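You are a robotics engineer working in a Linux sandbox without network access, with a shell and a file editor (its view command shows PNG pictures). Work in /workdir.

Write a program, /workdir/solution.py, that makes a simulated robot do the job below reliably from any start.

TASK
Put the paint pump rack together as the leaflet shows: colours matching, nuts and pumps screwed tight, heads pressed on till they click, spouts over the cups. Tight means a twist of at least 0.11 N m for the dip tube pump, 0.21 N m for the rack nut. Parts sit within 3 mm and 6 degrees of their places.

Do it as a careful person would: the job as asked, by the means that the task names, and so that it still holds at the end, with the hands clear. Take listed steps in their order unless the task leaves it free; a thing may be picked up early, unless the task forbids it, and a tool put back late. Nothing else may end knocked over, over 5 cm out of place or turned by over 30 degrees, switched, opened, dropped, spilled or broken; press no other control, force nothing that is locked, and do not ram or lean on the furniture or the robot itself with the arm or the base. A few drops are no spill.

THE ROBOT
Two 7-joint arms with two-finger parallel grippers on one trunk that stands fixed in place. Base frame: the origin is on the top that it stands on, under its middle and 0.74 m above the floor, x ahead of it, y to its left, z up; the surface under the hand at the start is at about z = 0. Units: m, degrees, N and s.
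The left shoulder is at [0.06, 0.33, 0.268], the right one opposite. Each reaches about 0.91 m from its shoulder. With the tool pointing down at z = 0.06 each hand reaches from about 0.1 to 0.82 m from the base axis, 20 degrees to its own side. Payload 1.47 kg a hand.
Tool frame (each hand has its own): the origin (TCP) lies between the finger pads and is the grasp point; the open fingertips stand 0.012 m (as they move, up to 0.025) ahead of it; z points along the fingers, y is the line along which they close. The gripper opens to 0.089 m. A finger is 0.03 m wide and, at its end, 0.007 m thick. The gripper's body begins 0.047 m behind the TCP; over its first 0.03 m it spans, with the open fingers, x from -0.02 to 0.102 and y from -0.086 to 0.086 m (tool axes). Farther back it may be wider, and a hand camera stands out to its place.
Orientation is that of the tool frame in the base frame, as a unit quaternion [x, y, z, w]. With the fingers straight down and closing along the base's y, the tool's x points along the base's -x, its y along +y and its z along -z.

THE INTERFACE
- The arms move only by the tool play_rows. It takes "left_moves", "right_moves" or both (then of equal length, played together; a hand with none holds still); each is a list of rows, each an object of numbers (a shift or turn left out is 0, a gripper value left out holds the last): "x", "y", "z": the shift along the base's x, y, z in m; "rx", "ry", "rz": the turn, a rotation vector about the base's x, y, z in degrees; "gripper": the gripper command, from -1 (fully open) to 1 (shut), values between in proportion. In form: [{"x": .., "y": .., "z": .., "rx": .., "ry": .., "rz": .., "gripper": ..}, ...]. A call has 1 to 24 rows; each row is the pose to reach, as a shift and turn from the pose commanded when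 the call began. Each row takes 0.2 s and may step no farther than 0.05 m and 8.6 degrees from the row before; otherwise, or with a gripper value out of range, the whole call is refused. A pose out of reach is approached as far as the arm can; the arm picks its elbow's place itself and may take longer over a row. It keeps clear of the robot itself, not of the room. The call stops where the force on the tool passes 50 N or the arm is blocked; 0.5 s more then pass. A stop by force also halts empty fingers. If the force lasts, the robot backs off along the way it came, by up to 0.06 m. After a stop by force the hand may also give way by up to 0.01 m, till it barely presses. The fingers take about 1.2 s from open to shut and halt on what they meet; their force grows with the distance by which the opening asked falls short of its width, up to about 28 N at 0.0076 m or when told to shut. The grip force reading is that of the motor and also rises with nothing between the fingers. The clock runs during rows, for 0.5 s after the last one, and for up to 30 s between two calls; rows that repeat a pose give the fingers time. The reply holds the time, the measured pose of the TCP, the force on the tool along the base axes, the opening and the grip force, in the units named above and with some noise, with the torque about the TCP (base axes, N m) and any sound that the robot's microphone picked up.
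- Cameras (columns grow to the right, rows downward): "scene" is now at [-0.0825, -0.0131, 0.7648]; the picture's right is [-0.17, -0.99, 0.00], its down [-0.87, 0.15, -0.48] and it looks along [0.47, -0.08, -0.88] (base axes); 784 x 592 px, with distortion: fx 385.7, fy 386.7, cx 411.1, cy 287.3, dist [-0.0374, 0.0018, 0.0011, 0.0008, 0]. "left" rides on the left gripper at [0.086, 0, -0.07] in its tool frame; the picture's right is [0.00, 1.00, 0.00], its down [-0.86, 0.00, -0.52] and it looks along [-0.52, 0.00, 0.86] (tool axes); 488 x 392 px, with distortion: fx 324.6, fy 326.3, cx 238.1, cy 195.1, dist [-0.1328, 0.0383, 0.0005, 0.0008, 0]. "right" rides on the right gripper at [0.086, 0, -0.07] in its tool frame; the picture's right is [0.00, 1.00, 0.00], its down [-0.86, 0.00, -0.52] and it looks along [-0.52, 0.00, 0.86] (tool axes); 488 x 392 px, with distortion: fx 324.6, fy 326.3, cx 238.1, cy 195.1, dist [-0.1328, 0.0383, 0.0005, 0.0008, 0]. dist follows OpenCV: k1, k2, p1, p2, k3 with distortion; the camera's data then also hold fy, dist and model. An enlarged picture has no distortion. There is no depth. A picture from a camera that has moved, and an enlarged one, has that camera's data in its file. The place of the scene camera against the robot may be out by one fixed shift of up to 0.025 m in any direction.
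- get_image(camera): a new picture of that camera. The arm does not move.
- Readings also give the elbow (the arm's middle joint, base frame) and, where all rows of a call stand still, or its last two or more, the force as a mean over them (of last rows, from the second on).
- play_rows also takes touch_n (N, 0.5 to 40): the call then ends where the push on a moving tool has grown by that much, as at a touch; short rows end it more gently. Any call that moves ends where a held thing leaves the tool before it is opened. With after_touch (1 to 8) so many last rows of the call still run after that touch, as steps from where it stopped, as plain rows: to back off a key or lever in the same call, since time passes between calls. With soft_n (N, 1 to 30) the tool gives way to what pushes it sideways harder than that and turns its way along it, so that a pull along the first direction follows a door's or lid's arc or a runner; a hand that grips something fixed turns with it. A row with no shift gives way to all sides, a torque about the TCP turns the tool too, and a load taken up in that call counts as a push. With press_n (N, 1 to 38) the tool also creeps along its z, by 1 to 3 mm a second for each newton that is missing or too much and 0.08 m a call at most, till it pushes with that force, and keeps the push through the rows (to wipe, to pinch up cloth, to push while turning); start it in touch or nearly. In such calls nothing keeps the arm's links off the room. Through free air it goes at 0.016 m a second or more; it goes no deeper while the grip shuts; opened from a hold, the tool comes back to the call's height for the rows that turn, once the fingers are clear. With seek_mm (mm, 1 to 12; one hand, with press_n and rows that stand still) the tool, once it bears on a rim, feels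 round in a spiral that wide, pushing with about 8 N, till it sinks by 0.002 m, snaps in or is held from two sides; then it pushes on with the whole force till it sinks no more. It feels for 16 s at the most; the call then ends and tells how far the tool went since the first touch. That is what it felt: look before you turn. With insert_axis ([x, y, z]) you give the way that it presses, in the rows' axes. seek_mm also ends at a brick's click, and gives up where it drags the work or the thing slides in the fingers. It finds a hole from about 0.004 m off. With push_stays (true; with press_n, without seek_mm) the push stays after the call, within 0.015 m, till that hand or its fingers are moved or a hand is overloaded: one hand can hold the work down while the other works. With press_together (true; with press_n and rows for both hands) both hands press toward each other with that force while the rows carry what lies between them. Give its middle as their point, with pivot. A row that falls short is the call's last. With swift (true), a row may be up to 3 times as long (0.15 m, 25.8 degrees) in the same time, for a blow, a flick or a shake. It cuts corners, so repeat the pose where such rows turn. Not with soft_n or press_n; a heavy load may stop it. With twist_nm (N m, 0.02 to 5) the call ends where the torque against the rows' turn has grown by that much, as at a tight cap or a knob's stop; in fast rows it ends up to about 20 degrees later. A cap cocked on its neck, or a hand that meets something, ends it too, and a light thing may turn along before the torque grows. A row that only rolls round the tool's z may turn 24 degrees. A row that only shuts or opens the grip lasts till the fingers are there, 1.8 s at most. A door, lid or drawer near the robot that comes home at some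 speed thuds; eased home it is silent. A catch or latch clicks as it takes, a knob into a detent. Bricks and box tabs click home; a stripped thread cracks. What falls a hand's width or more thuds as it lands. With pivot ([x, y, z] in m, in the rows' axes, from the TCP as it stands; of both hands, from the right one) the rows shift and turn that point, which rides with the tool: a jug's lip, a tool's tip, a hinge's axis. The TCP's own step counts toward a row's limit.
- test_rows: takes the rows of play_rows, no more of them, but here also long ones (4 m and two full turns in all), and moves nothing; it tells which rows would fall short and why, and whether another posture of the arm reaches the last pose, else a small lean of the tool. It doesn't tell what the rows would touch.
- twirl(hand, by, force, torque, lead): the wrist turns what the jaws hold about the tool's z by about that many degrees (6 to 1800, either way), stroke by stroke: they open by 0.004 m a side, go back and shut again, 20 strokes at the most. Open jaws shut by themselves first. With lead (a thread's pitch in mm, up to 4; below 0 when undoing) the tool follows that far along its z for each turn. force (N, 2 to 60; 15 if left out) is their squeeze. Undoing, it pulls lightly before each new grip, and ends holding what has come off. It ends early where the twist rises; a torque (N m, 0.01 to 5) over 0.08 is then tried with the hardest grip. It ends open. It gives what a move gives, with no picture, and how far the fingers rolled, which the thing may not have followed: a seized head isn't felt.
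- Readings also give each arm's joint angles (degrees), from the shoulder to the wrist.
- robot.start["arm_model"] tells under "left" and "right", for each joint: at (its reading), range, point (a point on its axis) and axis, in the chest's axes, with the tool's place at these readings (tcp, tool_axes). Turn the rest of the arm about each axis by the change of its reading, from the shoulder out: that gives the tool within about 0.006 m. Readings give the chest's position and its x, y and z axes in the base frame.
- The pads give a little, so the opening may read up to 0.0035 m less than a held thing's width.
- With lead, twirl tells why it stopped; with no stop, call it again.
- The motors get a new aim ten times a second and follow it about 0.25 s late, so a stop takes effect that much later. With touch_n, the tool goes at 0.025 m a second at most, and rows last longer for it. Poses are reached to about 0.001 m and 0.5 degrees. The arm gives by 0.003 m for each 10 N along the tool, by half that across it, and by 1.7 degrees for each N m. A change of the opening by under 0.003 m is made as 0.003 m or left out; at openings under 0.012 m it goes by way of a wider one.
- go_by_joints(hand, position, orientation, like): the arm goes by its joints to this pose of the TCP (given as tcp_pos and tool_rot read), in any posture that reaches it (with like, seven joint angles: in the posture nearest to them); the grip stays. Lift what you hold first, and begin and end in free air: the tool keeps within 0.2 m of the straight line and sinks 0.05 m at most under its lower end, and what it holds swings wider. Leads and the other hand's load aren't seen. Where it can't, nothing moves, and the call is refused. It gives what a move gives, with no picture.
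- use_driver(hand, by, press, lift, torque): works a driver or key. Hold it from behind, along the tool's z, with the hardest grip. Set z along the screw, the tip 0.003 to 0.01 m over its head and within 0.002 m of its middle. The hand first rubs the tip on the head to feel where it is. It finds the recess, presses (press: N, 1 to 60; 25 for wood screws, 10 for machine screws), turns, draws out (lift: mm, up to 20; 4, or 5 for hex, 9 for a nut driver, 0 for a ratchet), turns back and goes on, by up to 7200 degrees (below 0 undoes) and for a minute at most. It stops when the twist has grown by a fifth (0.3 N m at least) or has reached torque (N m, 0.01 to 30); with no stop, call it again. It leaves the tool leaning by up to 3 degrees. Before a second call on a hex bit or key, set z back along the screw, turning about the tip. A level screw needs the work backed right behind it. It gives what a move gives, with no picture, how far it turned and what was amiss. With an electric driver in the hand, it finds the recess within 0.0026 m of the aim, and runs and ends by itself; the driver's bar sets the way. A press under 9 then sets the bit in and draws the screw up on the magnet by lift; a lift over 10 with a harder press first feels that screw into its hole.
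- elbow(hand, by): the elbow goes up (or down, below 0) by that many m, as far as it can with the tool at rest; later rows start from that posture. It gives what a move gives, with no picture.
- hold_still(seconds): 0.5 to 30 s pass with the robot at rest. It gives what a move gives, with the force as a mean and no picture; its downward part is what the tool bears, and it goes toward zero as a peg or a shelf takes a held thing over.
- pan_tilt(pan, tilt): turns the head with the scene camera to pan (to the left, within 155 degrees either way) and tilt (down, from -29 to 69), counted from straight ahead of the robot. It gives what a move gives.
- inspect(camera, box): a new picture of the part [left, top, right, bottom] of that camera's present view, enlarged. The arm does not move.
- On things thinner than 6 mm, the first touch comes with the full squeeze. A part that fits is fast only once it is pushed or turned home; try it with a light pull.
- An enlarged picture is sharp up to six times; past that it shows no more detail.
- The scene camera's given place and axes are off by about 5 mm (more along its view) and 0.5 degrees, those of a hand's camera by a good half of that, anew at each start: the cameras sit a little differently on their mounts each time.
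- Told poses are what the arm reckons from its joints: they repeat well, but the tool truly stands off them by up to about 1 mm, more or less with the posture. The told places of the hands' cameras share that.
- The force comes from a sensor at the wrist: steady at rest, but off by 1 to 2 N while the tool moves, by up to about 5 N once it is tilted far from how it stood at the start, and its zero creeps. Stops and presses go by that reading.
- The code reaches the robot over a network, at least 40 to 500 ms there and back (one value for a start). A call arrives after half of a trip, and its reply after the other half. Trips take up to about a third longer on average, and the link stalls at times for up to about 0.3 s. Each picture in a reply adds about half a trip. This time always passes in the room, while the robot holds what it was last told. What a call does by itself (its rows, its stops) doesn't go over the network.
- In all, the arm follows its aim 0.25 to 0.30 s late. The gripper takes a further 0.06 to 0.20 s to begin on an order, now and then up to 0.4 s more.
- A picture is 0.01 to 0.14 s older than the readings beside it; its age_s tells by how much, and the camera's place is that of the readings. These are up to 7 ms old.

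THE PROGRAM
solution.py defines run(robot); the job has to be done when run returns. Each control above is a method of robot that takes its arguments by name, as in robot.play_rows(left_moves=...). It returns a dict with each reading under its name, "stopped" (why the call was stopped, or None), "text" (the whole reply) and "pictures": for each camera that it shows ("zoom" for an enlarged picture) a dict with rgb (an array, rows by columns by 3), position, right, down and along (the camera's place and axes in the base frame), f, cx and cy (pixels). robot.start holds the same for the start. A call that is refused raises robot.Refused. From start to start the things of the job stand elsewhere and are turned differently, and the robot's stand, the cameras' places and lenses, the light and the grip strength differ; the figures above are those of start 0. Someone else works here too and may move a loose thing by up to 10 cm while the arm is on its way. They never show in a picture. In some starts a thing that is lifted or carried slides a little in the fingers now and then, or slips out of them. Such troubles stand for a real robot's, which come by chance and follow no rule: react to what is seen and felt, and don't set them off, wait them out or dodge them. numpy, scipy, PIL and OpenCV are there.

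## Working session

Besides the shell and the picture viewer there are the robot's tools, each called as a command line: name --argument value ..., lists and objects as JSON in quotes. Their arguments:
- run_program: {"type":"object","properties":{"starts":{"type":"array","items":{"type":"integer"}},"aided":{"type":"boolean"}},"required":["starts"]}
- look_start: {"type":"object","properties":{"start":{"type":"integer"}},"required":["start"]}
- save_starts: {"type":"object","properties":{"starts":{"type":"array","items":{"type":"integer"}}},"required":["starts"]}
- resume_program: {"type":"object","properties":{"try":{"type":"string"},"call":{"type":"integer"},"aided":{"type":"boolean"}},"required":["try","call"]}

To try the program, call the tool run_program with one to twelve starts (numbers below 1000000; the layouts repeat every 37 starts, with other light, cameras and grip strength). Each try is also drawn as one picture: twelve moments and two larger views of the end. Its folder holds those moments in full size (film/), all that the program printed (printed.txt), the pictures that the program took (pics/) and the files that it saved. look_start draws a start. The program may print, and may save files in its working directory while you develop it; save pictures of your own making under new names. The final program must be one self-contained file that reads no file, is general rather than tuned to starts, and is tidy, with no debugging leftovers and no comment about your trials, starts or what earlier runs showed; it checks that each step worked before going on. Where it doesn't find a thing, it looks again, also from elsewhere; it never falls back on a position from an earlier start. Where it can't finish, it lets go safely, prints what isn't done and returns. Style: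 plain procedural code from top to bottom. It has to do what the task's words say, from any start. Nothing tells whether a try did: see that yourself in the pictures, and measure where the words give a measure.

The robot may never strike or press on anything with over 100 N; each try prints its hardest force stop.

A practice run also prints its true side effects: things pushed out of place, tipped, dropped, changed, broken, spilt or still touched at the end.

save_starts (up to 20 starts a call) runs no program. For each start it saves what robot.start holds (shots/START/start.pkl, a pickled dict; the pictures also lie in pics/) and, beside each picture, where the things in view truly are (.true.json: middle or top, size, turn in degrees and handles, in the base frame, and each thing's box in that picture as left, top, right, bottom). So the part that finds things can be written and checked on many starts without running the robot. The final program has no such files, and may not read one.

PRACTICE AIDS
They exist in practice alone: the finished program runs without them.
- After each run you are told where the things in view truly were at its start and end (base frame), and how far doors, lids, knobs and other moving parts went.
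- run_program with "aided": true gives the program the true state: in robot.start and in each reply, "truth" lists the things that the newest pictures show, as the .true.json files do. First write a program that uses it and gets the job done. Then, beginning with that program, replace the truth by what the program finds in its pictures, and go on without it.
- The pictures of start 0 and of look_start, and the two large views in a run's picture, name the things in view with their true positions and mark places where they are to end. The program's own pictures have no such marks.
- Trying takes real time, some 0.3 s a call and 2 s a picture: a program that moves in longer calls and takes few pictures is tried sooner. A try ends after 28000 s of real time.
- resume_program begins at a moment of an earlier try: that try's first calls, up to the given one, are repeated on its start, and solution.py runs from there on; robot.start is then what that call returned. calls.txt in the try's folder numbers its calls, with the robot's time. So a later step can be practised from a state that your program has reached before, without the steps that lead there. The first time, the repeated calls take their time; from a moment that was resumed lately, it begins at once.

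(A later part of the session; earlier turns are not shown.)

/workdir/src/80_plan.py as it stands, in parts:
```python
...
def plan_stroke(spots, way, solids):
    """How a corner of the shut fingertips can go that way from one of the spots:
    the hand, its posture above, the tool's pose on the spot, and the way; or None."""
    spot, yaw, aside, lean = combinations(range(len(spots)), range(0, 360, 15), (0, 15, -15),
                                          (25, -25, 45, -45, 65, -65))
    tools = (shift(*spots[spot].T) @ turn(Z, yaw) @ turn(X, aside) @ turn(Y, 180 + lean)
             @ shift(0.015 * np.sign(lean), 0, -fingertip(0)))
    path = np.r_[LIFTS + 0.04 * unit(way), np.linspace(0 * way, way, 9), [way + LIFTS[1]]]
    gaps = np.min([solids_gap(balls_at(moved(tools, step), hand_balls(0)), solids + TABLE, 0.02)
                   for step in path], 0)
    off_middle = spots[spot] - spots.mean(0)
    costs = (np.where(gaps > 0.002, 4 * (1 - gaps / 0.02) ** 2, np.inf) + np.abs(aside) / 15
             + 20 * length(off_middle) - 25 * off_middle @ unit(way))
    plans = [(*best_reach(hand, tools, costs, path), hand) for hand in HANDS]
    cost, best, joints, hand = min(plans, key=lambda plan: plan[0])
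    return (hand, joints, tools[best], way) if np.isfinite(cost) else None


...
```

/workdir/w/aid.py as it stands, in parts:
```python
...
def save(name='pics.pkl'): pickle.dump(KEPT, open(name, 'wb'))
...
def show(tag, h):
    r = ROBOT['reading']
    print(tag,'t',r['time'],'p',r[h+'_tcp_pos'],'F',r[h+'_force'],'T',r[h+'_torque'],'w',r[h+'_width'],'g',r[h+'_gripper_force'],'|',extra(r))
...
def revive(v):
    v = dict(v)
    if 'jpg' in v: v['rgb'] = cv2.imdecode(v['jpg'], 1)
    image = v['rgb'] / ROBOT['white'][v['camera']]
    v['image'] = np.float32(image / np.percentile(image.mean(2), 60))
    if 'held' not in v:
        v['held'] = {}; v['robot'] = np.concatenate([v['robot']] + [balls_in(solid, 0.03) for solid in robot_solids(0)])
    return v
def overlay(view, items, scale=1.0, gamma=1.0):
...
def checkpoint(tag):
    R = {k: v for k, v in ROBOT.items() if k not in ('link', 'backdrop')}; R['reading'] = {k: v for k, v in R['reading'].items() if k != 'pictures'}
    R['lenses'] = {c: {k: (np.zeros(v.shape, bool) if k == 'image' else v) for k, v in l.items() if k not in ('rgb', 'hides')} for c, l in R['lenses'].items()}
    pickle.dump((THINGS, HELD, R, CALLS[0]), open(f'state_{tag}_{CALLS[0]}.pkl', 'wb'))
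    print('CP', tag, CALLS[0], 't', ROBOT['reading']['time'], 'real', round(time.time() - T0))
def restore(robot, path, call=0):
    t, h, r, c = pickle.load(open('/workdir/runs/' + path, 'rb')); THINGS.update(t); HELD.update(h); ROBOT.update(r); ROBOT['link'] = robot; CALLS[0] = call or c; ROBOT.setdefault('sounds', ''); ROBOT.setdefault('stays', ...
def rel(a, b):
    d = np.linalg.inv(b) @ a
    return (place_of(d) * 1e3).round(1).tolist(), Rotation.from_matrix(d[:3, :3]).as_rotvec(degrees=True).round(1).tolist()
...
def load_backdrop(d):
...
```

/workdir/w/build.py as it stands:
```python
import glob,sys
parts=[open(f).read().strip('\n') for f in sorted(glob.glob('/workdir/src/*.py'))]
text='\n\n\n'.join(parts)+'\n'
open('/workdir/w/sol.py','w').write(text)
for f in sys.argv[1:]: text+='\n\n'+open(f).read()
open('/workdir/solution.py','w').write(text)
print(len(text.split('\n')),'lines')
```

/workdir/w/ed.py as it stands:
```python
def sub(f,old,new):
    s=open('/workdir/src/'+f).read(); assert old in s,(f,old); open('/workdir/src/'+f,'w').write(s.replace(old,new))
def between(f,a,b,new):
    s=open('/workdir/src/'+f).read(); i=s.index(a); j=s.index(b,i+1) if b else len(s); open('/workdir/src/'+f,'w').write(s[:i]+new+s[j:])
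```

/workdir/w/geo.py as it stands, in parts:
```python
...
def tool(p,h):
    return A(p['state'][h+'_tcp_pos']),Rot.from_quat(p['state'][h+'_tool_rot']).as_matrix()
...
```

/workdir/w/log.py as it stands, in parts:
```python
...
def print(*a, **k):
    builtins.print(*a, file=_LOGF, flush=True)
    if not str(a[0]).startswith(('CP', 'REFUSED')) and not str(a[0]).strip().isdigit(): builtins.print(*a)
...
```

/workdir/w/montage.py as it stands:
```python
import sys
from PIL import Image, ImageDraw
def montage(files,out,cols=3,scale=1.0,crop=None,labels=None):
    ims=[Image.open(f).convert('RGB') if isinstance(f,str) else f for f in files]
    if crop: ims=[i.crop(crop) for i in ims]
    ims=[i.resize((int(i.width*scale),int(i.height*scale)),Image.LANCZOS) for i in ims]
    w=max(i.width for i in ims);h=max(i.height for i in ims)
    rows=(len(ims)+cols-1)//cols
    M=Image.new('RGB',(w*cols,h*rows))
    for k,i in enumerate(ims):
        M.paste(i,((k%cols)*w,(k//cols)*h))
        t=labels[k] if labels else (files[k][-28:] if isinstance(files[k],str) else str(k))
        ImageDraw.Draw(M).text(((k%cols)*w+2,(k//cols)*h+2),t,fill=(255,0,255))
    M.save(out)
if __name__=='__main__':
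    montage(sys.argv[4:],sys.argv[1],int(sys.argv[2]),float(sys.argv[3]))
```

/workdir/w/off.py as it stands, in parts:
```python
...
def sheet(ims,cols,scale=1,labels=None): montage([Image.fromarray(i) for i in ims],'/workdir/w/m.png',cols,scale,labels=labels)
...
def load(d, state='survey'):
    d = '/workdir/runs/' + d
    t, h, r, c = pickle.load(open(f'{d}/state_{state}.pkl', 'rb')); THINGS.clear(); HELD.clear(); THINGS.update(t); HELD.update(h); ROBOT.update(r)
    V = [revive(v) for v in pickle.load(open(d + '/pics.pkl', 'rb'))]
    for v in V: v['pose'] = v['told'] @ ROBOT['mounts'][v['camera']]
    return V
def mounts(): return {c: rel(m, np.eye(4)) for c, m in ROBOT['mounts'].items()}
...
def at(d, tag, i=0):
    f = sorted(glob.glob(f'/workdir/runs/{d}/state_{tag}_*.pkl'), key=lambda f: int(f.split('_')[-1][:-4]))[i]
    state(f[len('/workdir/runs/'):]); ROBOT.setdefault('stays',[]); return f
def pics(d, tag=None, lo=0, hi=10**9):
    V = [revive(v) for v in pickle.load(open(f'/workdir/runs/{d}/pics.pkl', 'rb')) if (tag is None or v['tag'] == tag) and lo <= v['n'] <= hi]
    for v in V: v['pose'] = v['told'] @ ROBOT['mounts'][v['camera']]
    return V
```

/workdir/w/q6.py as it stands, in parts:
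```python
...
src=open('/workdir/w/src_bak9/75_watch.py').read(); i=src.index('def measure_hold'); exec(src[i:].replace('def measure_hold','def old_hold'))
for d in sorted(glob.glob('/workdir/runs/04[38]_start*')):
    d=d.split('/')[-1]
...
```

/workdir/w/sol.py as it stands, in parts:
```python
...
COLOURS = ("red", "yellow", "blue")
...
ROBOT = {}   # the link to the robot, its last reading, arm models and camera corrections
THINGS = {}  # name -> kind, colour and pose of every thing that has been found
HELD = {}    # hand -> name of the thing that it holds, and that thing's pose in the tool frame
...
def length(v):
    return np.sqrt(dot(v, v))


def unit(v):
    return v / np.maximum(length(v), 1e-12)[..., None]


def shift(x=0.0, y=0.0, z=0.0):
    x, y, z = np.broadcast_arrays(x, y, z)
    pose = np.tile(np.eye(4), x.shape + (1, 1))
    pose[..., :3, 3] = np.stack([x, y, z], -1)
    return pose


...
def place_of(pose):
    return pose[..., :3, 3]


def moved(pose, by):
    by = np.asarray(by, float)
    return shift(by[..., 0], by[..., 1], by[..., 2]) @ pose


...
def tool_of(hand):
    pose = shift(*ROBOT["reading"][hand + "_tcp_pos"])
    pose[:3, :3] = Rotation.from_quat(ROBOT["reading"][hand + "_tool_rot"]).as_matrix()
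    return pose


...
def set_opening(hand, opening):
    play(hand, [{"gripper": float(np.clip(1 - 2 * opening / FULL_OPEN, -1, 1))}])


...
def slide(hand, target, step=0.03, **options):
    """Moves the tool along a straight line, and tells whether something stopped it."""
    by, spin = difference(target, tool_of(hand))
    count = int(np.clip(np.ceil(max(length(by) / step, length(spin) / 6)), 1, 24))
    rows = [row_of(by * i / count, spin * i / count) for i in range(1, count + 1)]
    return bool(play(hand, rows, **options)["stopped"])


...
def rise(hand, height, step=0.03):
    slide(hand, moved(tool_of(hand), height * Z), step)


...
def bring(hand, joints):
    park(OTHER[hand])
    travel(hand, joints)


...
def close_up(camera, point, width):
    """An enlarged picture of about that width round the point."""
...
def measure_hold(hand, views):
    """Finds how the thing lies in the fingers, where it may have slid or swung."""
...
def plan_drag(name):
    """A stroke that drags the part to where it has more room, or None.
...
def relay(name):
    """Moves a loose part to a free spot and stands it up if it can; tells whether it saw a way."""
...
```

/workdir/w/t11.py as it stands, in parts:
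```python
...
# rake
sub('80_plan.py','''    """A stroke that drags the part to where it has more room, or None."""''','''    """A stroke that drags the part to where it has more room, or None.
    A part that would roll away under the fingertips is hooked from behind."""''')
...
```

```bash
cd /workdir/w; cat ../runs/050_start546/log.txt | grep -v "relay.*None" | cut -c1-190; awk '/CP red_pump/,/CP yellow_pump/' ../runs/048_start546/log.txt | cut -c1-190 | head -30; cat > /workdir/solution.py <<'EOF'
def run(robot):
    robot.hold_still(seconds=1)
EOF
```

```text
CP yellow_pump 420 t 976.8 real 859
   977  plan yellow pump  None cpu 0.2
   977  plan blue pump relay z 0.019 tilt 90 ('left', 3.5, 0.014, 0.038, 'lean', 120, 'way', [0.0, 0.0, 0.03]) cpu 2.1
   996   recheck yellow pump True ([-1.3, -1.7, -0.0], [1.6, -1.5, 0.2])
  1014   set_down blue pump
  1017   hold 0.33 ([-0.9, -0.2, 0.2], [1.7, 1.0, 0.1]) w 0.0373
  1030   recheck blue pump True ([0.3, -0.4, 2.5], [0.7, 0.6, -0.0])
  1030  plan yellow pump  None cpu 0.2
  1030  drag yellow pump ('left', array([-0.071, -0.036,  0.   ]))
  1044   recheck yellow pump True ([2.2, -3.6, -0.6], [-1.8, 1.6, -0.4])
  1044   recheck stand True ([2.4, 0.0, 0.0], [0.0, 0.0, -0.5])
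  1061   find yellow pump
  1089    match yellow pump 4 0.68 ([0.34, -0.09, 0.019], 80)
  1123    match yellow pump 3 0.73 ([0.34, -0.091, 0.016], 81)
  1123   found yellow pump [ 0.34  -0.091  0.016] [0.14 0.98 0.16]
  1123  plan yellow pump  None cpu 0.2
  1123  drag yellow pump ('left', array([-0.067, -0.043,  0.   ]))
  1150    match yellow pump 2 0.15 ([0.36, 0.027, 0.134], 5)
  1150   recheck yellow pump False ([-0.0, -0.0, 0.0], [-0.0, -0.0, 0.0])
  1150   find yellow pump
  1182    match yellow pump 4 0.66 ([0.339, -0.09, 0.019], 81)
  1213    match yellow pump 3 0.70 ([0.34, -0.09, 0.018], 80)
  1213   found yellow pump [ 0.34  -0.09   0.018] [0.14 0.98 0.17]
  1213  plan yellow pump  None cpu 0.3
  1213  plan yellow pump relay z 0.019 tilt 90 ('left', 8.9, 0.007, 0.0054, 'lean', 120, 'way', [-0.021, 0.021, 0.03]) cpu 3.7
  1227   recheck yellow pump True ([4.2, -2.4, -1.2], [1.2, 1.0, 0.4])
  1234   recheck yellow pump True ([-4.1, 2.5, 0.7], [-0.7, -0.4, 0.4])
  1247   set_down yellow pump
  1253   hold 0.66 ([-0.5, 0.1, 0.4], [-0.4, -1.2, 0.0]) w 0.0059
  1265   recheck yellow pump True ([2.2, 2.8, 0.4], [-1.6, 1.4, -0.1])
  1265  plan yellow pump  ('left', 6.4, 0.014, 0.038, 'lean', 45, 'way', [0.0, 0.0, 0.03]) cpu 1.3
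  1279   recheck yellow pump True ([-1.6, 0.8, 0.1], [-0.0, -0.0, -0.0])
REFUSED go_by_joints it found no way there; nothing moved
REFUSED go_by_joints it found no way there; nothing moved
REFUSED go_by_joints it found no way there; nothing moved
  1303   hold 0.53 ([4.3, -3.0, -3.3], [1.0, 2.3, -0.1]) w 0.0373
  1305   hold 0.46 ([0.2, 0.0, 0.3], [-0.1, -0.0, 0.0]) w 0.0373
  1309   hold 0.55 ([0.0, -0.1, -0.0], [-0.1, -0.0, 0.0]) w 0.0373
yellow pump: the tube of the yellow pump does not go in
CP recover 589 t 1316.1 real 1189
  1319   set_down yellow pump
  1324   hold 0.62 ([0.1, 0.5, 0.9], [-1.0, -1.9, 0.0]) w 0.0373
  1337   recheck yellow pump True ([5.9, -2.6, 0.0], [1.1, 3.0, -0.3])
CP yellow_pump 601 t 1337.3 real 1216
  1337  plan yellow pump  ('left', 8.1, 0.014, 0.038, 'lean', 75, 'way', [0.0, 0.0, 0.03]) cpu 0.2
  1341   recheck yellow pump True ([-0.2, -0.0, 1.6], [0.2, 0.4, -0.0])
  1347   recheck yellow pump True ([-5.0, 2.7, -0.8], [-2.7, -4.4, -0.0])
  1352  plan yellow pump  ('left', 6.4, 0.014, 0.038, 'lean', 30, 'way', [0.0, 0.0, 0.03]) cpu 1.2
  1356   recheck yellow pump True ([1.8, -0.8, 0.5], [1.8, 3.0, -0.0])
  1362   recheck yellow pump True ([-1.8, 1.2, 0.1], [-0.6, -1.1, 0.0])
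  1380   hold 0.56 ([-0.7, 0.2, -1.7], [0.4, 0.6, -0.0]) w 0.0373
  1383   hold 0.48 ([0.7, -0.3, -0.6], [-0.5, -0.3, 0.1]) w 0.0373
  1394   is_down False [-0.0, -0.5, 5.6] F [0.0, 0.1, 0.5] w 0.0373 
  1399   is_down False [0.1, -0.7, 5.7] F [0.1, 0.0, -0.2] w 0.0373 
  1404   is_down False [0.2, -0.1, 5.7] F [0.0, 0.1, 0.5] w 0.0373 
  1409   is_down False [0.2, -0.4, 5.6] F [0.2, 0.0, -0.2] w 0.0373 
  1414   is_down False [0.1, -0.1, 5.7] F [0.2, -0.1, -0.3] w 0.0373 
  1419   is_down False [0.1, -1.3, 6.2] F [0.1, 0.1, 0.5] w 0.0373 
  1424   is_down False [-0.0, 0.3, 5.8] F [0.6, 0.3, 0.7] w 0.0373 
  1430   is_down True [0.1, 0.0, -0.5] F [0.8, 0.1, 0.6] w 0.0373 
  1461   is_down True [-0.8, -0.3, -0.3] F [0.7, -0.8, 1.4] w 0.0383 
  1471    roll 270 sank 3.00 j7 -138
  1471   thread_takes True [-0.5, -0.8, -3.3] F [1.1, -3.1, 4.8] w 0.0383 
  1522   twirl z 0.1520 fingers rolled: 452.0 | strokes: 5 | stopped: the twist at the wrist rose to the torque asked for
  1524   seat yellow pump ([-1.5, -0.6, -0.4], [0.2, -0.1, -0.0]) score 0.59 seen 1.65
missing []
CP end 699 t 1529.7 real 1440
CP red_pump 309 t 760.9 real 1107
   761  plan red pump  ('right', 8.5, 0.014, 0.038, 'lean', 45, 'way', [0.0, 0.0, 0.03]) cpu 1.0
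   777   recheck red pump True ([0.3, -1.9, 1.2], [-0.8, -0.1, 0.0])
   801   hold 0.47 ([-0.2, -4.8, -1.2], [-2.5, 0.8, -0.2]) w 0.0373
   804   hold 0.52 ([-0.1, 0.5, -0.0], [-0.2, 0.3, 0.1]) w 0.0373
red pump: the tube of the red pump does not go in
CP recover 344 t 808.4 real 1154
   812   set_down red pump
REFUSED go_by_joints it found no way there; nothing moved
REFUSED go_by_joints it found no way there; nothing moved
REFUSED go_by_joints it found no way there; nothing moved
   819   hold 0.74 ([0.3, 1.3, -0.8], [2.9, -0.3, -0.0]) w 0.0373
CP red_pump 358 t 832.4 real 1187
   832  plan red pump  ('right', 6.7, 0.014, 0.038, 'lean', 45, 'way', [0.0, 0.0, 0.03]) cpu 2.0
REFUSED go_by_joints it found no way there; nothing moved
   866   hold 0.47 ([0.2, -0.3, -0.1], [-0.1, -0.3, -0.1]) w 0.0373
   869   hold 0.58 ([0.1, -1.5, -1.5], [-0.2, -0.1, 0.0]) w 0.0373
   881   is_down True [-0.2, -0.4, -0.0] F [0.2, 3.0, 0.9] w 0.0373 
   895   recheck rack True ([-1.8, 0.2, 0.0], [0.0, 0.0, -0.1])
   909   is_down True [0.6, -0.1, -0.6] F [0.1, -0.4, 0.4] w 0.0373 
   919    roll 270 sank 3.20 j7 137
   919   thread_takes True [0.7, 0.6, -3.8] F [0.1, 0.0, 4.4] w 0.0373 
   971   twirl z 0.1511 fingers rolled: 438.0 | strokes: 5 | stopped: the twist at the wrist rose to the torque asked for
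   973   seat red pump ([-0.7, -0.7, 0.7], [-0.5, -0.1, 0.0]) score 0.59 seen 1.65
CP yellow_pump 420 t 972.6 real 1363
```

resume_program --try "048_start546" --call 420

```text
start 546: the program ran to its end; ended at 979 s after 1 calls; force stops 0; side effects: none; picture: runs/052_start546/film.png
truly, at the start (base frame, m): pump rack base middle [0.376, 0.115, 0.066], turned -94.0 degrees; square bottle middle [0.538, 0.492, 0.061], turned 120.0 degrees; drip cup middle [0.074, 0.158, 0.02], turned -148.0 degrees; square bottle middle [0.413, 0.371, 0.061], turned -18.0 degrees; drip cup middle [0.419, 0.626, 0.02], turned -96.0 degrees; square bottle middle [0.3, 0.548, 0.061], turned -159.0 degrees; drip cup middle [0.224, 0.374, 0.02], turned 41.0 degrees; neck plate middle [0.239, 0.147, 0.004], turned -94.0 degrees; dip tube pump middle [0.383, -0.348, 0.019], turned 161.0 degrees; pump head middle [0.282, -0.282, 0.014], turned 102.0 degrees; dip tube pump middle [0.349, -0.105, 0.015], turned -47.0 degrees; pump head middle [0.607, -0.187, 0.014], turned 43.0 degrees; dip tube pump middle [0.251, -0.07, 0.015], turned 65.0 degrees; pump head middle [0.197, -0.188, 0.014], turned 31.0 degrees; rack nut middle [0.312, 0.341, 0.01], turned -85.0 degrees; rack nut middle [0.565, -0.088, 0.01], turned 156.0 degrees
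truly, at the end (base frame, m): pump rack base middle [0.374, 0.115, 0.066], turned -93.0 degrees; square bottle middle [0.403, 0.199, 0.078], turned -1.0 degrees; drip cup middle [0.074, 0.158, 0.02], turned -148.0 degrees; square bottle middle [0.398, 0.114, 0.078], turned -93.0 degrees; drip cup middle [0.419, 0.626, 0.02], turned -96.0 degrees; square bottle middle [0.394, 0.029, 0.078], turned 87.0 degrees; drip cup middle [0.224, 0.374, 0.02], turned 41.0 degrees; neck plate middle [0.399, 0.113, 0.118], turned -93.0 degrees; dip tube pump middle [0.403, 0.199, 0.102], turned -10.0 degrees; pump head middle [0.282, -0.282, 0.014], turned 102.0 degrees; dip tube pump middle [0.349, -0.105, 0.015], turned -47.0 degrees; pump head middle [0.607, -0.187, 0.014], turned 43.0 degrees; dip tube pump middle [0.251, -0.07, 0.015], turned 65.0 degrees; pump head middle [0.197, -0.188, 0.014], turned 31.0 degrees; rack nut middle [0.406, 0.264, 0.132], turned 34.0 degrees; rack nut middle [0.39, -0.036, 0.132], turned -54.0 degrees
```

```bash
cd /workdir/w; cat > q7.py <<'EOF'
from off import *
ims=[]
for d,tag,name,lo,hi in (('048_start546','red_pump','red pump',309,343),('050_start546','yellow_pump','yellow pump',560,588)):
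    at(d,'recover',0); print(mounts())
    V=[v for v in pics(d,None,lo,hi) if v['held']]
    print([(v['n'],v['camera']) for v in V])
    hand=list(HELD)[0]
    for v in V[-4:]:
        ims.append(overlay(v,[(THINGS[name],v['tools'][hand]@HELD[hand][1]),(THINGS[name.split()[0]+' bottle'],THINGS[name.split()[0]+' bottle']['pose'])],480/v['rgb'].shape[1]))
sheet(ims,4)
EOF
timeout 300 python3 q7.py
```

```text
{'left': ([3.5, -2.7, 0.6], [-0.3, 0.0, -0.1]), 'right': ([1.0, -1.7, 1.6], [-0.2, 0.1, -0.1]), 'scene': ([6.1, 6.7, 6.6], [0.6, -0.2, 0.0])}
[(336, 'right'), (337, 'scene'), (339, 'right'), (340, 'scene')]
{'left': ([3.5, -2.7, 0.6], [-0.3, 0.0, -0.1]), 'right': ([1.0, -1.7, 1.6], [-0.2, 0.1, -0.1]), 'scene': ([6.1, 6.7, 6.6], [0.6, -0.2, 0.0])}
[(578, 'left'), (579, 'scene'), (581, 'left'), (582, 'scene'), (584, 'left'), (585, 'scene')]
```

View /workdir/w/m.png

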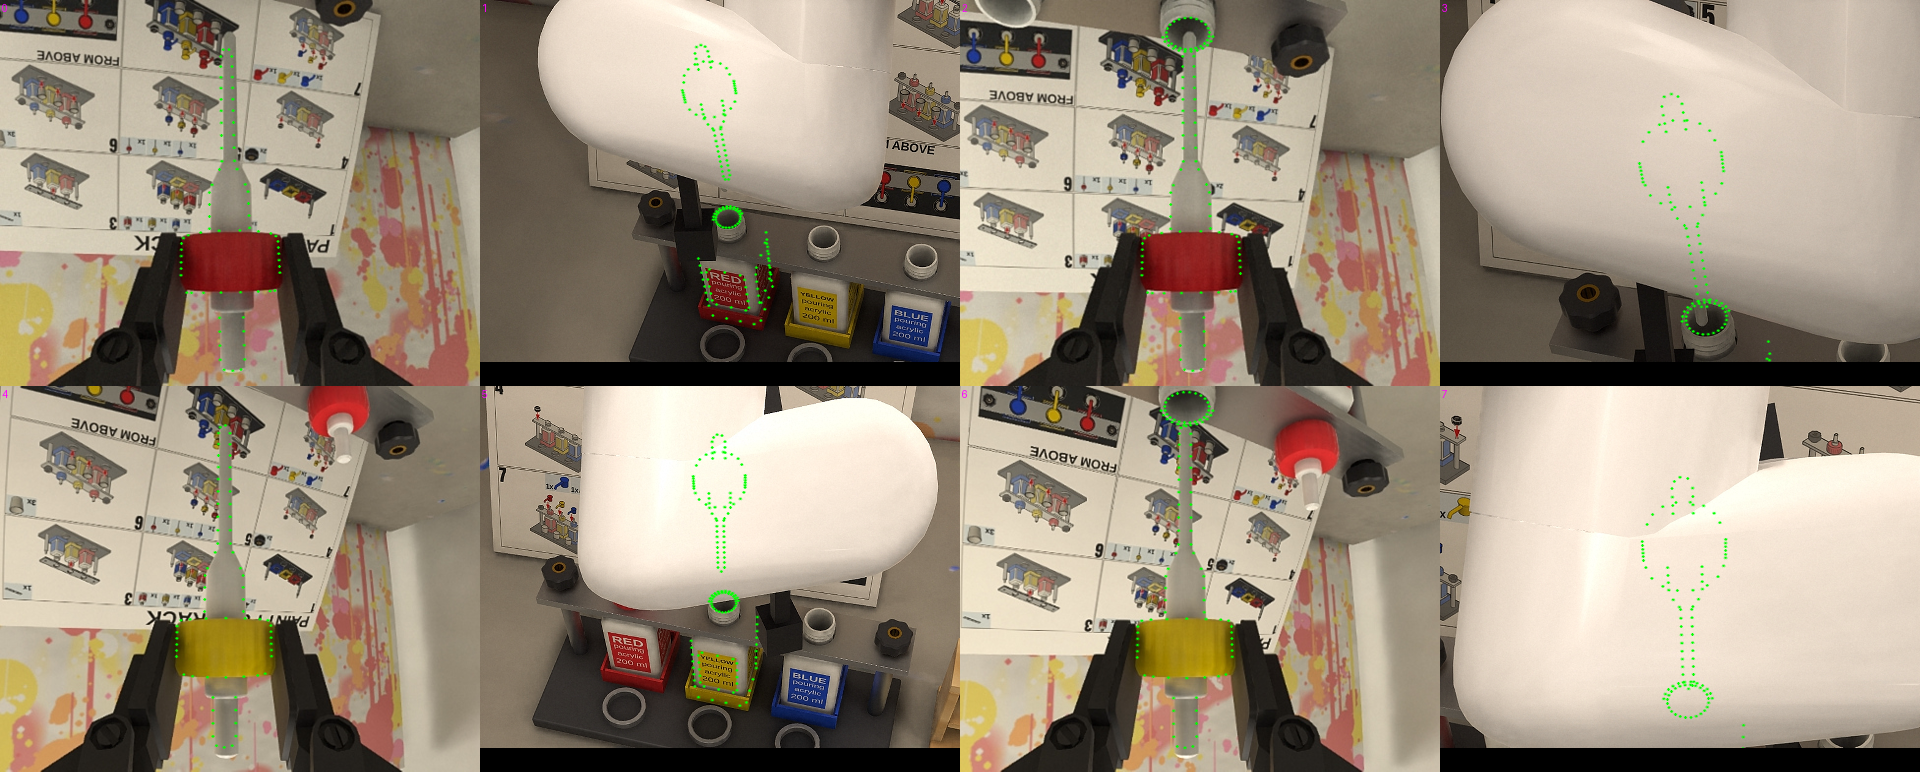

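```bash
cd /workdir/w; cat > q8.py <<'EOF'
from off import *
import off
L=off.looks
def plain(thing):
    rows,p=L(thing)
    if thing['kind']=='pump':
        rows=rows.copy(); m=(rows[:,15:18]==0.58).all(1); rows[m,15:18]=0
    return rows,p
tot=[]
for d in sorted(glob.glob('/workdir/runs/04[38]_start*'))+['/050_start546']:
    d=d.split('/')[-1]
    ALL=pickle.load(open(f'/workdir/runs/{d}/pics.pkl','rb'))
    for c in COLOURS:
        name=c+' pump'
        if not glob.glob(f'/workdir/runs/{d}/state_{c}_pump_*'): continue
        at(d,c+'_pump',0)
        V=[v for v in ALL if any(n==name for n,_ in v['held'].values())]
        # chains of looks, begun anew where the noted hold is a fresh grip
        pairs=[V[i:i+2] for i in range(0,len(V)-1,2)]
        for k,pair in enumerate(pairs):
            pair=[revive(v) for v in pair]
            if pair[1]['camera']!='scene': continue
            for v in pair: v['pose']=v['told']@ROBOT['mounts'][v['camera']]
            hand=list(pair[0]['held'])[0]; o=[]
            off.tool_of=lambda h: pair[0]['tools'][h]
            for f in (L,plain):
                off.looks=f; HELD[hand]=pair[0]['held'][hand]; h0=HELD[hand][1]
                s=measure_hold(hand,pair); o.append((round(float(s),2),*rel(HELD[hand][1],h0)))
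            tot.append((o[0][0],o[1][0],np.linalg.norm(o[0][1]),np.linalg.norm(o[1][1])))
            if abs(o[0][0]-o[1][0])>0.06 or np.abs(np.subtract(o[0][1],o[1][1])).max()>1.5: print(d,c,pair[0]['n'],o,flush=True)
print(len(tot),np.mean(tot,0))
EOF
timeout 570 python3 q8.py
```

```text
043_start414 red 780 [(0.48, [0.7, 0.0, 0.0], [-0.8, -0.6, 0.1]), (0.54, [0.6, 0.1, 0.0], [-0.6, -0.4, 0.1])]
043_start414 red 830 [(0.53, [1.1, 0.2, 5.1], [-0.1, -8.1, 0.1]), (0.46, [1.3, 0.3, 6.2], [-0.1, -17.1, 0.0])]
043_start414 blue 1015 [(0.37, [0.6, 0.8, 0.2], [0.4, 0.0, 0.0]), (0.46, [0.8, 0.9, 0.2], [0.4, -0.3, 0.0])]
043_start414 blue 1067 [(0.43, [0.3, 0.4, 0.2], [-0.1, 0.1, -0.0]), (0.5, [0.5, 0.5, 0.1], [-0.2, -0.4, -0.0])]
043_start414 blue 1152 [(0.55, [-2.0, -2.4, -2.0], [-2.6, 2.0, -0.2]), (0.51, [-2.7, -4.0, -2.6], [-2.5, 1.9, -0.1])]
043_start420 red 344 [(0.3, [0.5, -1.7, 1.3], [0.3, 0.7, 0.2]), (0.43, [0.1, -3.6, 3.2], [0.6, 0.8, 0.1])]
043_start420 yellow 475 [(0.6, [1.0, -0.0, 0.3], [-0.1, -0.5, -0.0]), (0.52, [0.1, 0.1, -0.3], [0.0, -0.6, -0.0])]
043_start421 yellow 475 [(0.37, [0.0, -0.0, -0.1], [-0.2, -0.8, 0.1]), (0.46, [-0.4, -0.3, -0.4], [-0.1, -0.2, 0.0])]
043_start424 red 360 [(0.51, [0.4, -0.5, -0.1], [-0.1, -0.1, 0.0]), (0.6, [0.9, -1.3, 0.5], [-0.1, -0.1, 0.0])]
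043_start426 red 391 [(0.46, [0.1, 0.1, -0.0], [0.1, -0.6, 0.1]), (0.5, [1.7, 1.8, -1.4], [0.1, -0.6, -0.1])]
043_start426 yellow 447 [(0.54, [0.2, -0.1, 0.5], [0.8, 0.1, 0.1]), (0.65, [-0.7, 0.4, 0.2], [0.4, 0.2, 0.1])]
043_start426 yellow 450 [(0.43, [0.1, -0.2, 0.3], [0.1, 0.2, -0.0]), (0.59, [-0.5, -0.1, 0.2], [-0.2, 0.2, -0.0])]
043_start426 blue 521 [(0.64, [-0.2, 0.0, -0.1], [1.1, -0.3, 0.1]), (0.5, [-0.2, 1.2, -0.9], [1.1, -0.2, 0.1])]
043_start434 blue 574 [(0.58, [-2.3, 0.2, 0.3], [0.4, 1.1, -0.0]), (0.52, [-0.7, -0.2, 0.3], [-0.2, -0.6, -0.0])]
048_start530 yellow 436 [(0.32, [0.2, -0.1, -1.3], [0.3, -0.1, -0.0]), (0.46, [0.6, 0.0, -1.7], [0.4, -1.3, 0.1])]
048_start530 blue 554 [(0.35, [-0.2, 0.2, 0.4], [0.1, -0.2, 0.0]), (0.46, [-0.4, 0.2, 0.4], [0.1, 0.1, 0.0])]
048_start533 blue 517 [(0.46, [-0.2, -0.0, 0.0], [0.1, -0.5, 0.1]), (0.56, [0.4, 1.2, -1.0], [1.9, -1.4, -0.1])]
048_start539 red 1864 [(0.43, [0.1, -0.4, -0.2], [-1.6, -0.3, -0.1]), (0.52, [0.0, 0.2, 0.1], [-0.9, -1.0, 0.1])]
048_start539 blue 1985 [(0.42, [-0.0, -2.5, -2.5], [0.2, -0.9, 0.2]), (0.4, [0.3, -0.6, -0.9], [-0.1, -0.8, -0.2])]
048_start542 red 364 [(0.51, [0.7, -0.5, 0.0], [-0.9, 0.1, 0.2]), (0.6, [2.3, -0.9, -0.4], [-1.3, -0.1, 0.3])]
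048_start542 red 367 [(0.52, [0.2, -0.1, -0.3], [-0.5, -0.1, 0.1]), (0.61, [1.7, -0.3, -0.5], [-0.5, -0.2, 0.1])]
048_start542 yellow 430 [(0.5, [0.7, -0.9, 0.9], [-3.6, -1.8, -0.1]), (0.58, [0.7, -0.6, 0.7], [-3.2, -2.0, 0.0])]
048_start542 blue 488 [(0.43, [-1.9, 2.9, -2.5], [-1.9, -1.4, -0.0]), (0.54, [-0.7, 0.6, -1.9], [0.1, 0.1, 0.1])]
048_start546 red 336 [(0.45, [-0.2, 0.1, -1.0], [0.6, 0.8, 0.2]), (0.53, [0.1, -0.2, -1.2], [1.4, 0.4, 0.1])]
048_start546 red 381 [(0.47, [0.2, -0.3, -0.1], [-0.1, -0.3, -0.0]), (0.56, [0.0, -1.0, -0.3], [-0.4, -0.4, -0.1])]
048_start548 blue 532 [(0.58, [0.0, 0.0, -0.1], [-0.5, 0.2, 0.1]), (0.66, [-0.2, 0.2, -0.1], [-0.1, 0.2, 0.0])]
048_start548 blue 535 [(0.5, [0.1, 0.2, -0.6], [-0.3, 0.2, 0.1]), (0.62, [0.1, 0.4, -0.5], [0.4, 0.2, -0.0])]
048_start549 blue 491 [(0.5, [-0.1, 0.1, -0.2], [0.3, 0.2, 0.0]), (0.59, [-0.2, -0.3, -0.1], [0.1, 0.4, 0.1])]
048_start552 red 519 [(0.48, [-0.1, 0.2, -0.7], [-0.5, 1.4, -0.1]), (0.59, [1.1, 0.5, -0.9], [-0.8, 2.0, -0.1])]
048_start552 red 522 [(0.48, [-0.1, -0.3, 0.2], [-0.2, 0.7, -0.1]), (0.57, [1.4, 0.4, 0.1], [-0.3, 0.5, -0.0])]
048_start552 blue 656 [(0.52, [-0.6, 0.1, -0.3], [0.4, 0.5, 0.0]), (0.59, [-0.7, 0.0, -0.3], [0.1, 0.5, 0.0])]
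048_start553 yellow 419 [(0.45, [0.1, -0.5, -1.2], [0.7, -0.9, 0.1]), (0.52, [0.1, -0.4, -1.1], [0.5, -0.8, 0.1])]
050_start546 yellow 578 [(0.53, [4.3, -3.0, -3.3], [1.0, 2.3, -0.1]), (0.53, [0.1, -0.3, -1.6], [-0.3, 0.4, 0.1])]
142 [0.5001 0.5209 1.0187 1.1207]
```

```bash
cd /workdir/w; cat > r5.py <<'EOF'
def run(robot):
    restore(robot, '048_start546/state_yellow_pump_420.pkl'); ROBOT['reading'] = robot.start; ROBOT['failures'] = []
    load_backdrop('048_start546')
    name = 'yellow pump'
    while not relay('blue pump') or place_of(THINGS['blue pump']['pose'])[1] < -0.03: pass
    checkpoint('cleared')
    for k in range(2):
        plan = plan_drag(name); hand, joints, tool, way = plan
        print('tool', place_of(tool), tool[:3, 2], tool[:3, 0], way, 'pump', place_of(THINGS[name]['pose'] @ shift(z=0.01)))
        bring(hand, joints); set_opening(hand, 0)
        for lift in (0.018 * Z + 0.04 * unit(way), 0.018 * Z):
            slide(hand, moved(tool, lift), touch_n=4); show('over', hand)
        slide(hand, moved(tool, -0.02 * Z), 0.002, touch_n=3); show('down', hand)
        close_up(hand, place_of(THINGS[name]['pose']), 0.16); close_up('scene', place_of(THINGS[name]['pose']), 0.2)
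        for i in range(4):
            slide(hand, moved(tool_of(hand), way / 4), 0.008, press_n=4, insert_axis=[0, 0, -1]); show('stroke', hand)
            close_up(hand, place_of(THINGS[name]['pose']), 0.16)
        rise(hand, 0.14)
        break
    save()
EOF
python3 build.py aid.py log.py r5.py
```

```text
2555 lines
```

resume_program --try "048_start546" --call 420

```text
start 546: the program ran to its end; ended at 1045 s after 44 calls; force stops 0; side effects: none; picture: runs/053_start546/film.png
truly, at the start (base frame, m): pump rack base middle [0.376, 0.115, 0.066], turned -94.0 degrees; square bottle middle [0.538, 0.492, 0.061], turned 120.0 degrees; drip cup middle [0.074, 0.158, 0.02], turned -148.0 degrees; square bottle middle [0.413, 0.371, 0.061], turned -18.0 degrees; drip cup middle [0.419, 0.626, 0.02], turned -96.0 degrees; square bottle middle [0.3, 0.548, 0.061], turned -159.0 degrees; drip cup middle [0.224, 0.374, 0.02], turned 41.0 degrees; neck plate middle [0.239, 0.147, 0.004], turned -94.0 degrees; dip tube pump middle [0.383, -0.348, 0.019], turned 161.0 degrees; pump head middle [0.282, -0.282, 0.014], turned 102.0 degrees; dip tube pump middle [0.349, -0.105, 0.015], turned -47.0 degrees; pump head middle [0.607, -0.187, 0.014], turned 43.0 degrees; dip tube pump middle [0.251, -0.07, 0.015], turned 65.0 degrees; pump head middle [0.197, -0.188, 0.014], turned 31.0 degrees; rack nut middle [0.312, 0.341, 0.01], turned -85.0 degrees; rack nut middle [0.565, -0.088, 0.01], turned 156.0 degrees
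truly, at the end (base frame, m): pump rack base middle [0.374, 0.115, 0.066], turned -93.0 degrees; square bottle middle [0.403, 0.199, 0.078], turned -1.0 degrees; drip cup middle [0.074, 0.158, 0.02], turned -148.0 degrees; square bottle middle [0.398, 0.114, 0.078], turned -93.0 degrees; drip cup middle [0.419, 0.626, 0.02], turned -96.0 degrees; square bottle middle [0.394, 0.029, 0.078], turned 87.0 degrees; drip cup middle [0.224, 0.374, 0.02], turned 41.0 degrees; neck plate middle [0.399, 0.113, 0.118], turned -93.0 degrees; dip tube pump middle [0.403, 0.199, 0.102], turned -10.0 degrees; dip tube pump middle [0.337, -0.113, 0.015], turned -155.0 degrees; pump head middle [0.607, -0.187, 0.014], turned 43.0 degrees; dip tube pump middle [0.206, 0.07, 0.019], turned -180.0 degrees; rack nut middle [0.406, 0.264, 0.132], turned 34.0 degrees; rack nut middle [0.39, -0.036, 0.132], turned -54.0 degrees; drying stand middle [0.39, -0.204, 0.054], turned -93.0 degrees
tool [ 0.3569 -0.0733  0.0506] [ 0.8754  0.2346 -0.4226] [0.4082 0.1094 0.9063] [-0.0714 -0.0362  0.    ] pump [ 0.3595 -0.0756  0.0162]
over t 1031.7 p [0.3212, -0.0909, 0.0688] F [0.4, -0.3, 0.2] T [-0.01, 0.01, 0.07] w 0.0 g 22.5 | 
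over t 1034.8 p [0.3563, -0.0746, 0.0686] F [0.3, -0.3, 0.2] T [-0.02, 0.02, 0.06] w 0.0 g 22.0 | 
down t 1036.8 p [0.3568, -0.0747, 0.0595] F [0.5, -0.1, 0.9] T [-0.01, 0.01, 0.07] w 0.0 g 21.9 | stopped in row 7 (left hand): the force on the tool changed by as much as was asked
stroke t 1038.7 p [0.3431, -0.0799, 0.0616] F [4.3, 5.7, 10.0] T [0.16, -0.22, 0.08] w 0.0 g 22.2 | 
stroke t 1040.2 p [0.3204, -0.0927, 0.0619] F [0.4, -0.3, -0.1] T [-0.01, -0.01, 0.07] w 0.0 g 21.9 | 
stroke t 1041.8 p [0.3034, -0.1008, 0.0574] F [0.4, -0.2, -0.1] T [-0.02, -0.02, 0.05] w 0.0 g 22.5 | 
stroke t 1043.3 p [0.2849, -0.11, 0.0522] F [0.3, -0.3, 0.0] T [-0.01, -0.01, 0.06] w 0.0 g 22.2 |
```

```bash
cd /workdir/w; cat > q9.py <<'EOF'
from off import *
at('053_start546','cleared',0)
V=pics('053_start546')[-6:]
sheet([cv2.resize(v['rgb'],(600,480)) for v in V],3)
EOF
timeout 300 python3 q9.py
```

```text
(no output)
```

View /workdir/w/m.png

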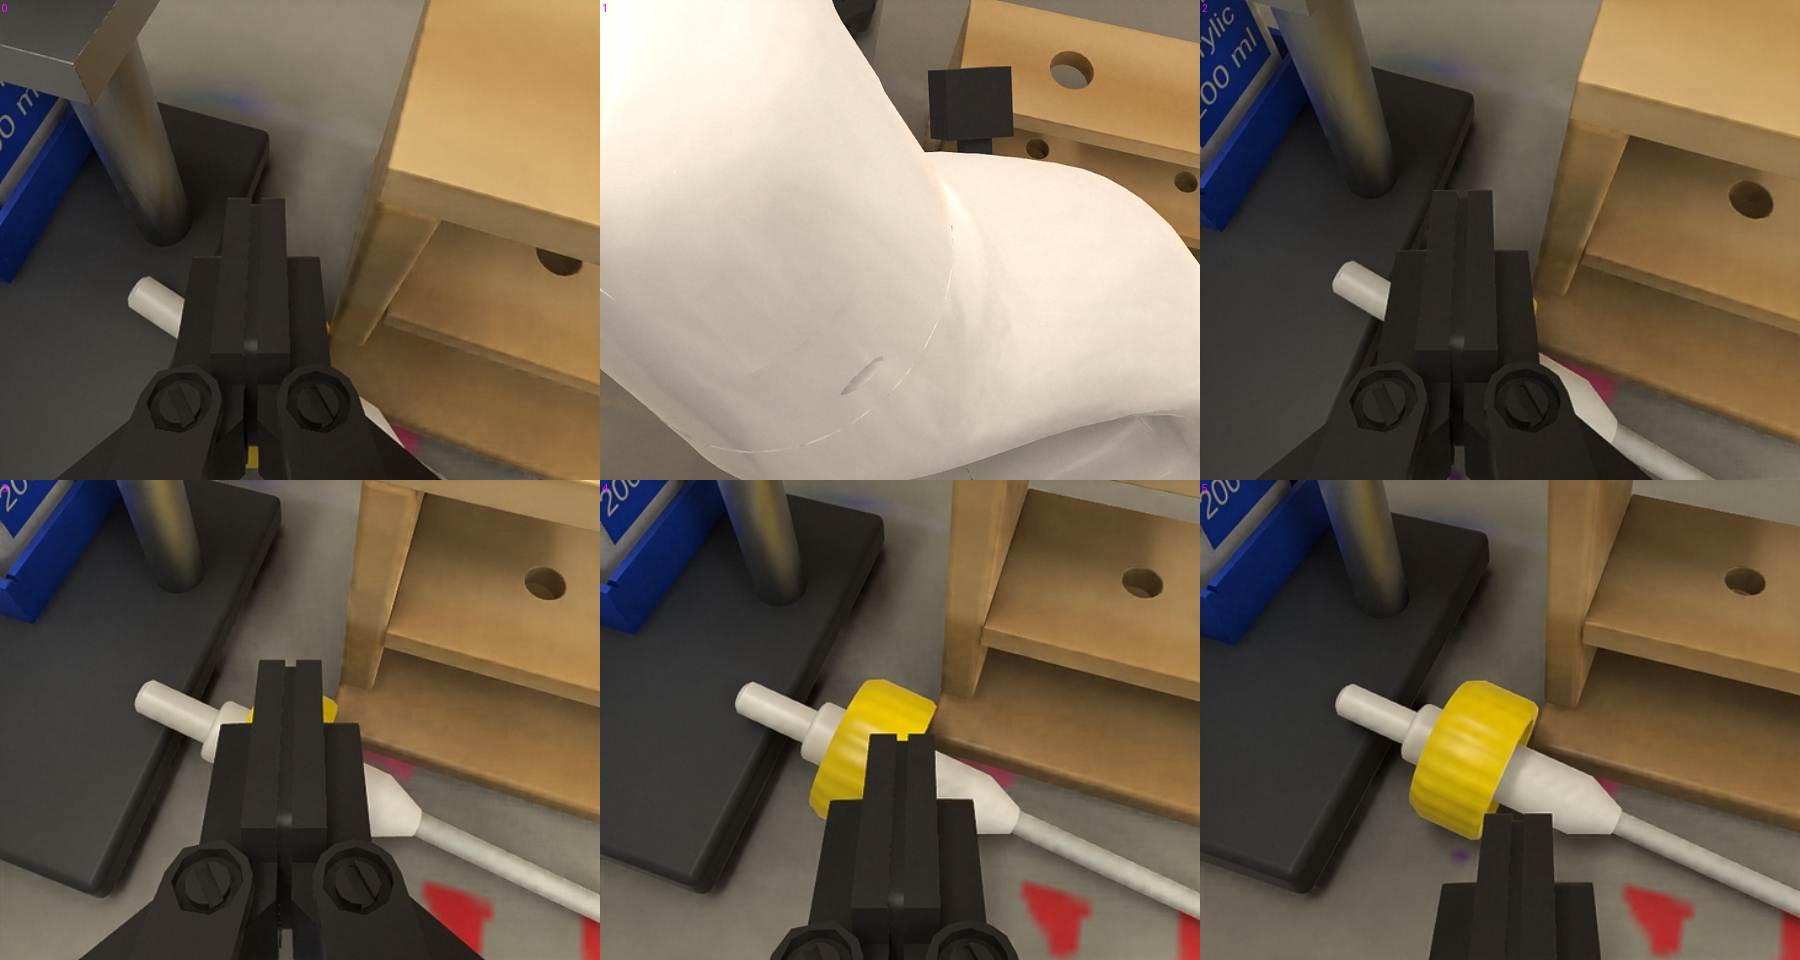

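```bash
cd /workdir/w; python3 - <<'EOF'
from ed import *
sub('80_plan.py','''+ np.abs(aside) / 15
             + 20 * length(off_middle)''','''+ np.abs(aside) / 15
             + np.abs(lean) / 10 + 20 * length(off_middle)''')
EOF
python3 build.py; cat > q10.py <<'EOF'
from off import *
at('053_start546','cleared',0); ROBOT['failures']=[]
hand,joints,tool,way=plan_drag('yellow pump'); print(hand,place_of(tool),tool[:3,2],tool[:3,0],way)
import off
ps=off.plan_stroke
def g(s,w,so):
    r=ps(s,w,so); print(w.round(3), r and (r[0],r[2][:3,2].round(2))); return None
off.plan_stroke=g; plan_drag('yellow pump')
EOF
timeout 300 python3 q10.py; ls ../runs/053_start546 | grep state
```

```text
2369 lines
left [ 0.3655 -0.0621  0.0536] [ 0.7071 -0.183  -0.683 ] [-0.7071 -0.183  -0.683 ] [-0.0714 -0.0362  0.    ]
[-0.071 -0.036  0.   ] ('left', array([ 0.71, -0.18, -0.68]))
[-0.14   0.008  0.   ] ('left', array([ 0.7 ,  0.2 , -0.68]))
[-0.06  -0.053  0.   ] ('left', array([ 0.68,  0.18, -0.71]))
[-0.22   0.012  0.   ] None
[-0.137 -0.029  0.   ] ('left', array([ 0.73,  0.01, -0.68]))
[-0.104 -0.093  0.   ] ('left', array([ 0.71,  0.  , -0.71]))
[-0.078 -0.016  0.   ] ('left', array([ 0.71, -0.18, -0.68]))
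[-0.036 -0.018  0.   ] ('left', array([ 0.71, -0.18, -0.68]))
[-0.039 -0.008  0.   ] ('left', array([ 0.71, -0.18, -0.68]))
[-0.03  -0.027  0.   ] ('left', array([ 0.68,  0.18, -0.71]))
[-0.125 -0.063  0.   ] ('left', array([ 0.71,  0.  , -0.71]))
[-0.04   0.002  0.   ] ('right', array([ 0.64, -0.36, -0.68]))
[-0.08   0.004  0.   ] ('right', array([ 0.64, -0.36, -0.68]))
[-0.038  0.012  0.   ] ('right', array([ 0.73, -0.55, -0.41]))
[-0.3    0.016  0.   ] None
state_cleared_448.pkl
```

```bash
cd /workdir; awk 'length>100 {print FILENAME": "FNR}' src/*.py | head; ls runs | tail -5; cat w/build.py; wc -l src/*.py; python3 -m pyflakes solution.py 2>&1 | head
```

```text
049_start530
050_start546
051_start530
052_start546
053_start546
import glob,sys
parts=[open(f).read().strip('\n') for f in sorted(glob.glob('/workdir/src/*.py'))]
text='\n\n\n'.join(parts)+'\n'
open('/workdir/w/sol.py','w').write(text)
for f in sys.argv[1:]: text+='\n\n'+open(f).read()
open('/workdir/solution.py','w').write(text)
print(len(text.split('\n')),'lines')
   118 src/10_head.py
   130 src/20_shapes.py
   150 src/25_looks.py
   201 src/30_arm.py
   143 src/40_motion.py
   119 src/50_camera.py
   295 src/60_see.py
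   191 src/70_find.py
   171 src/75_watch.py
   259 src/80_plan.py
   154 src/85_handle.py
   421 src/90_job.py
  2352 total
python3.13: No module named pyflakes
```

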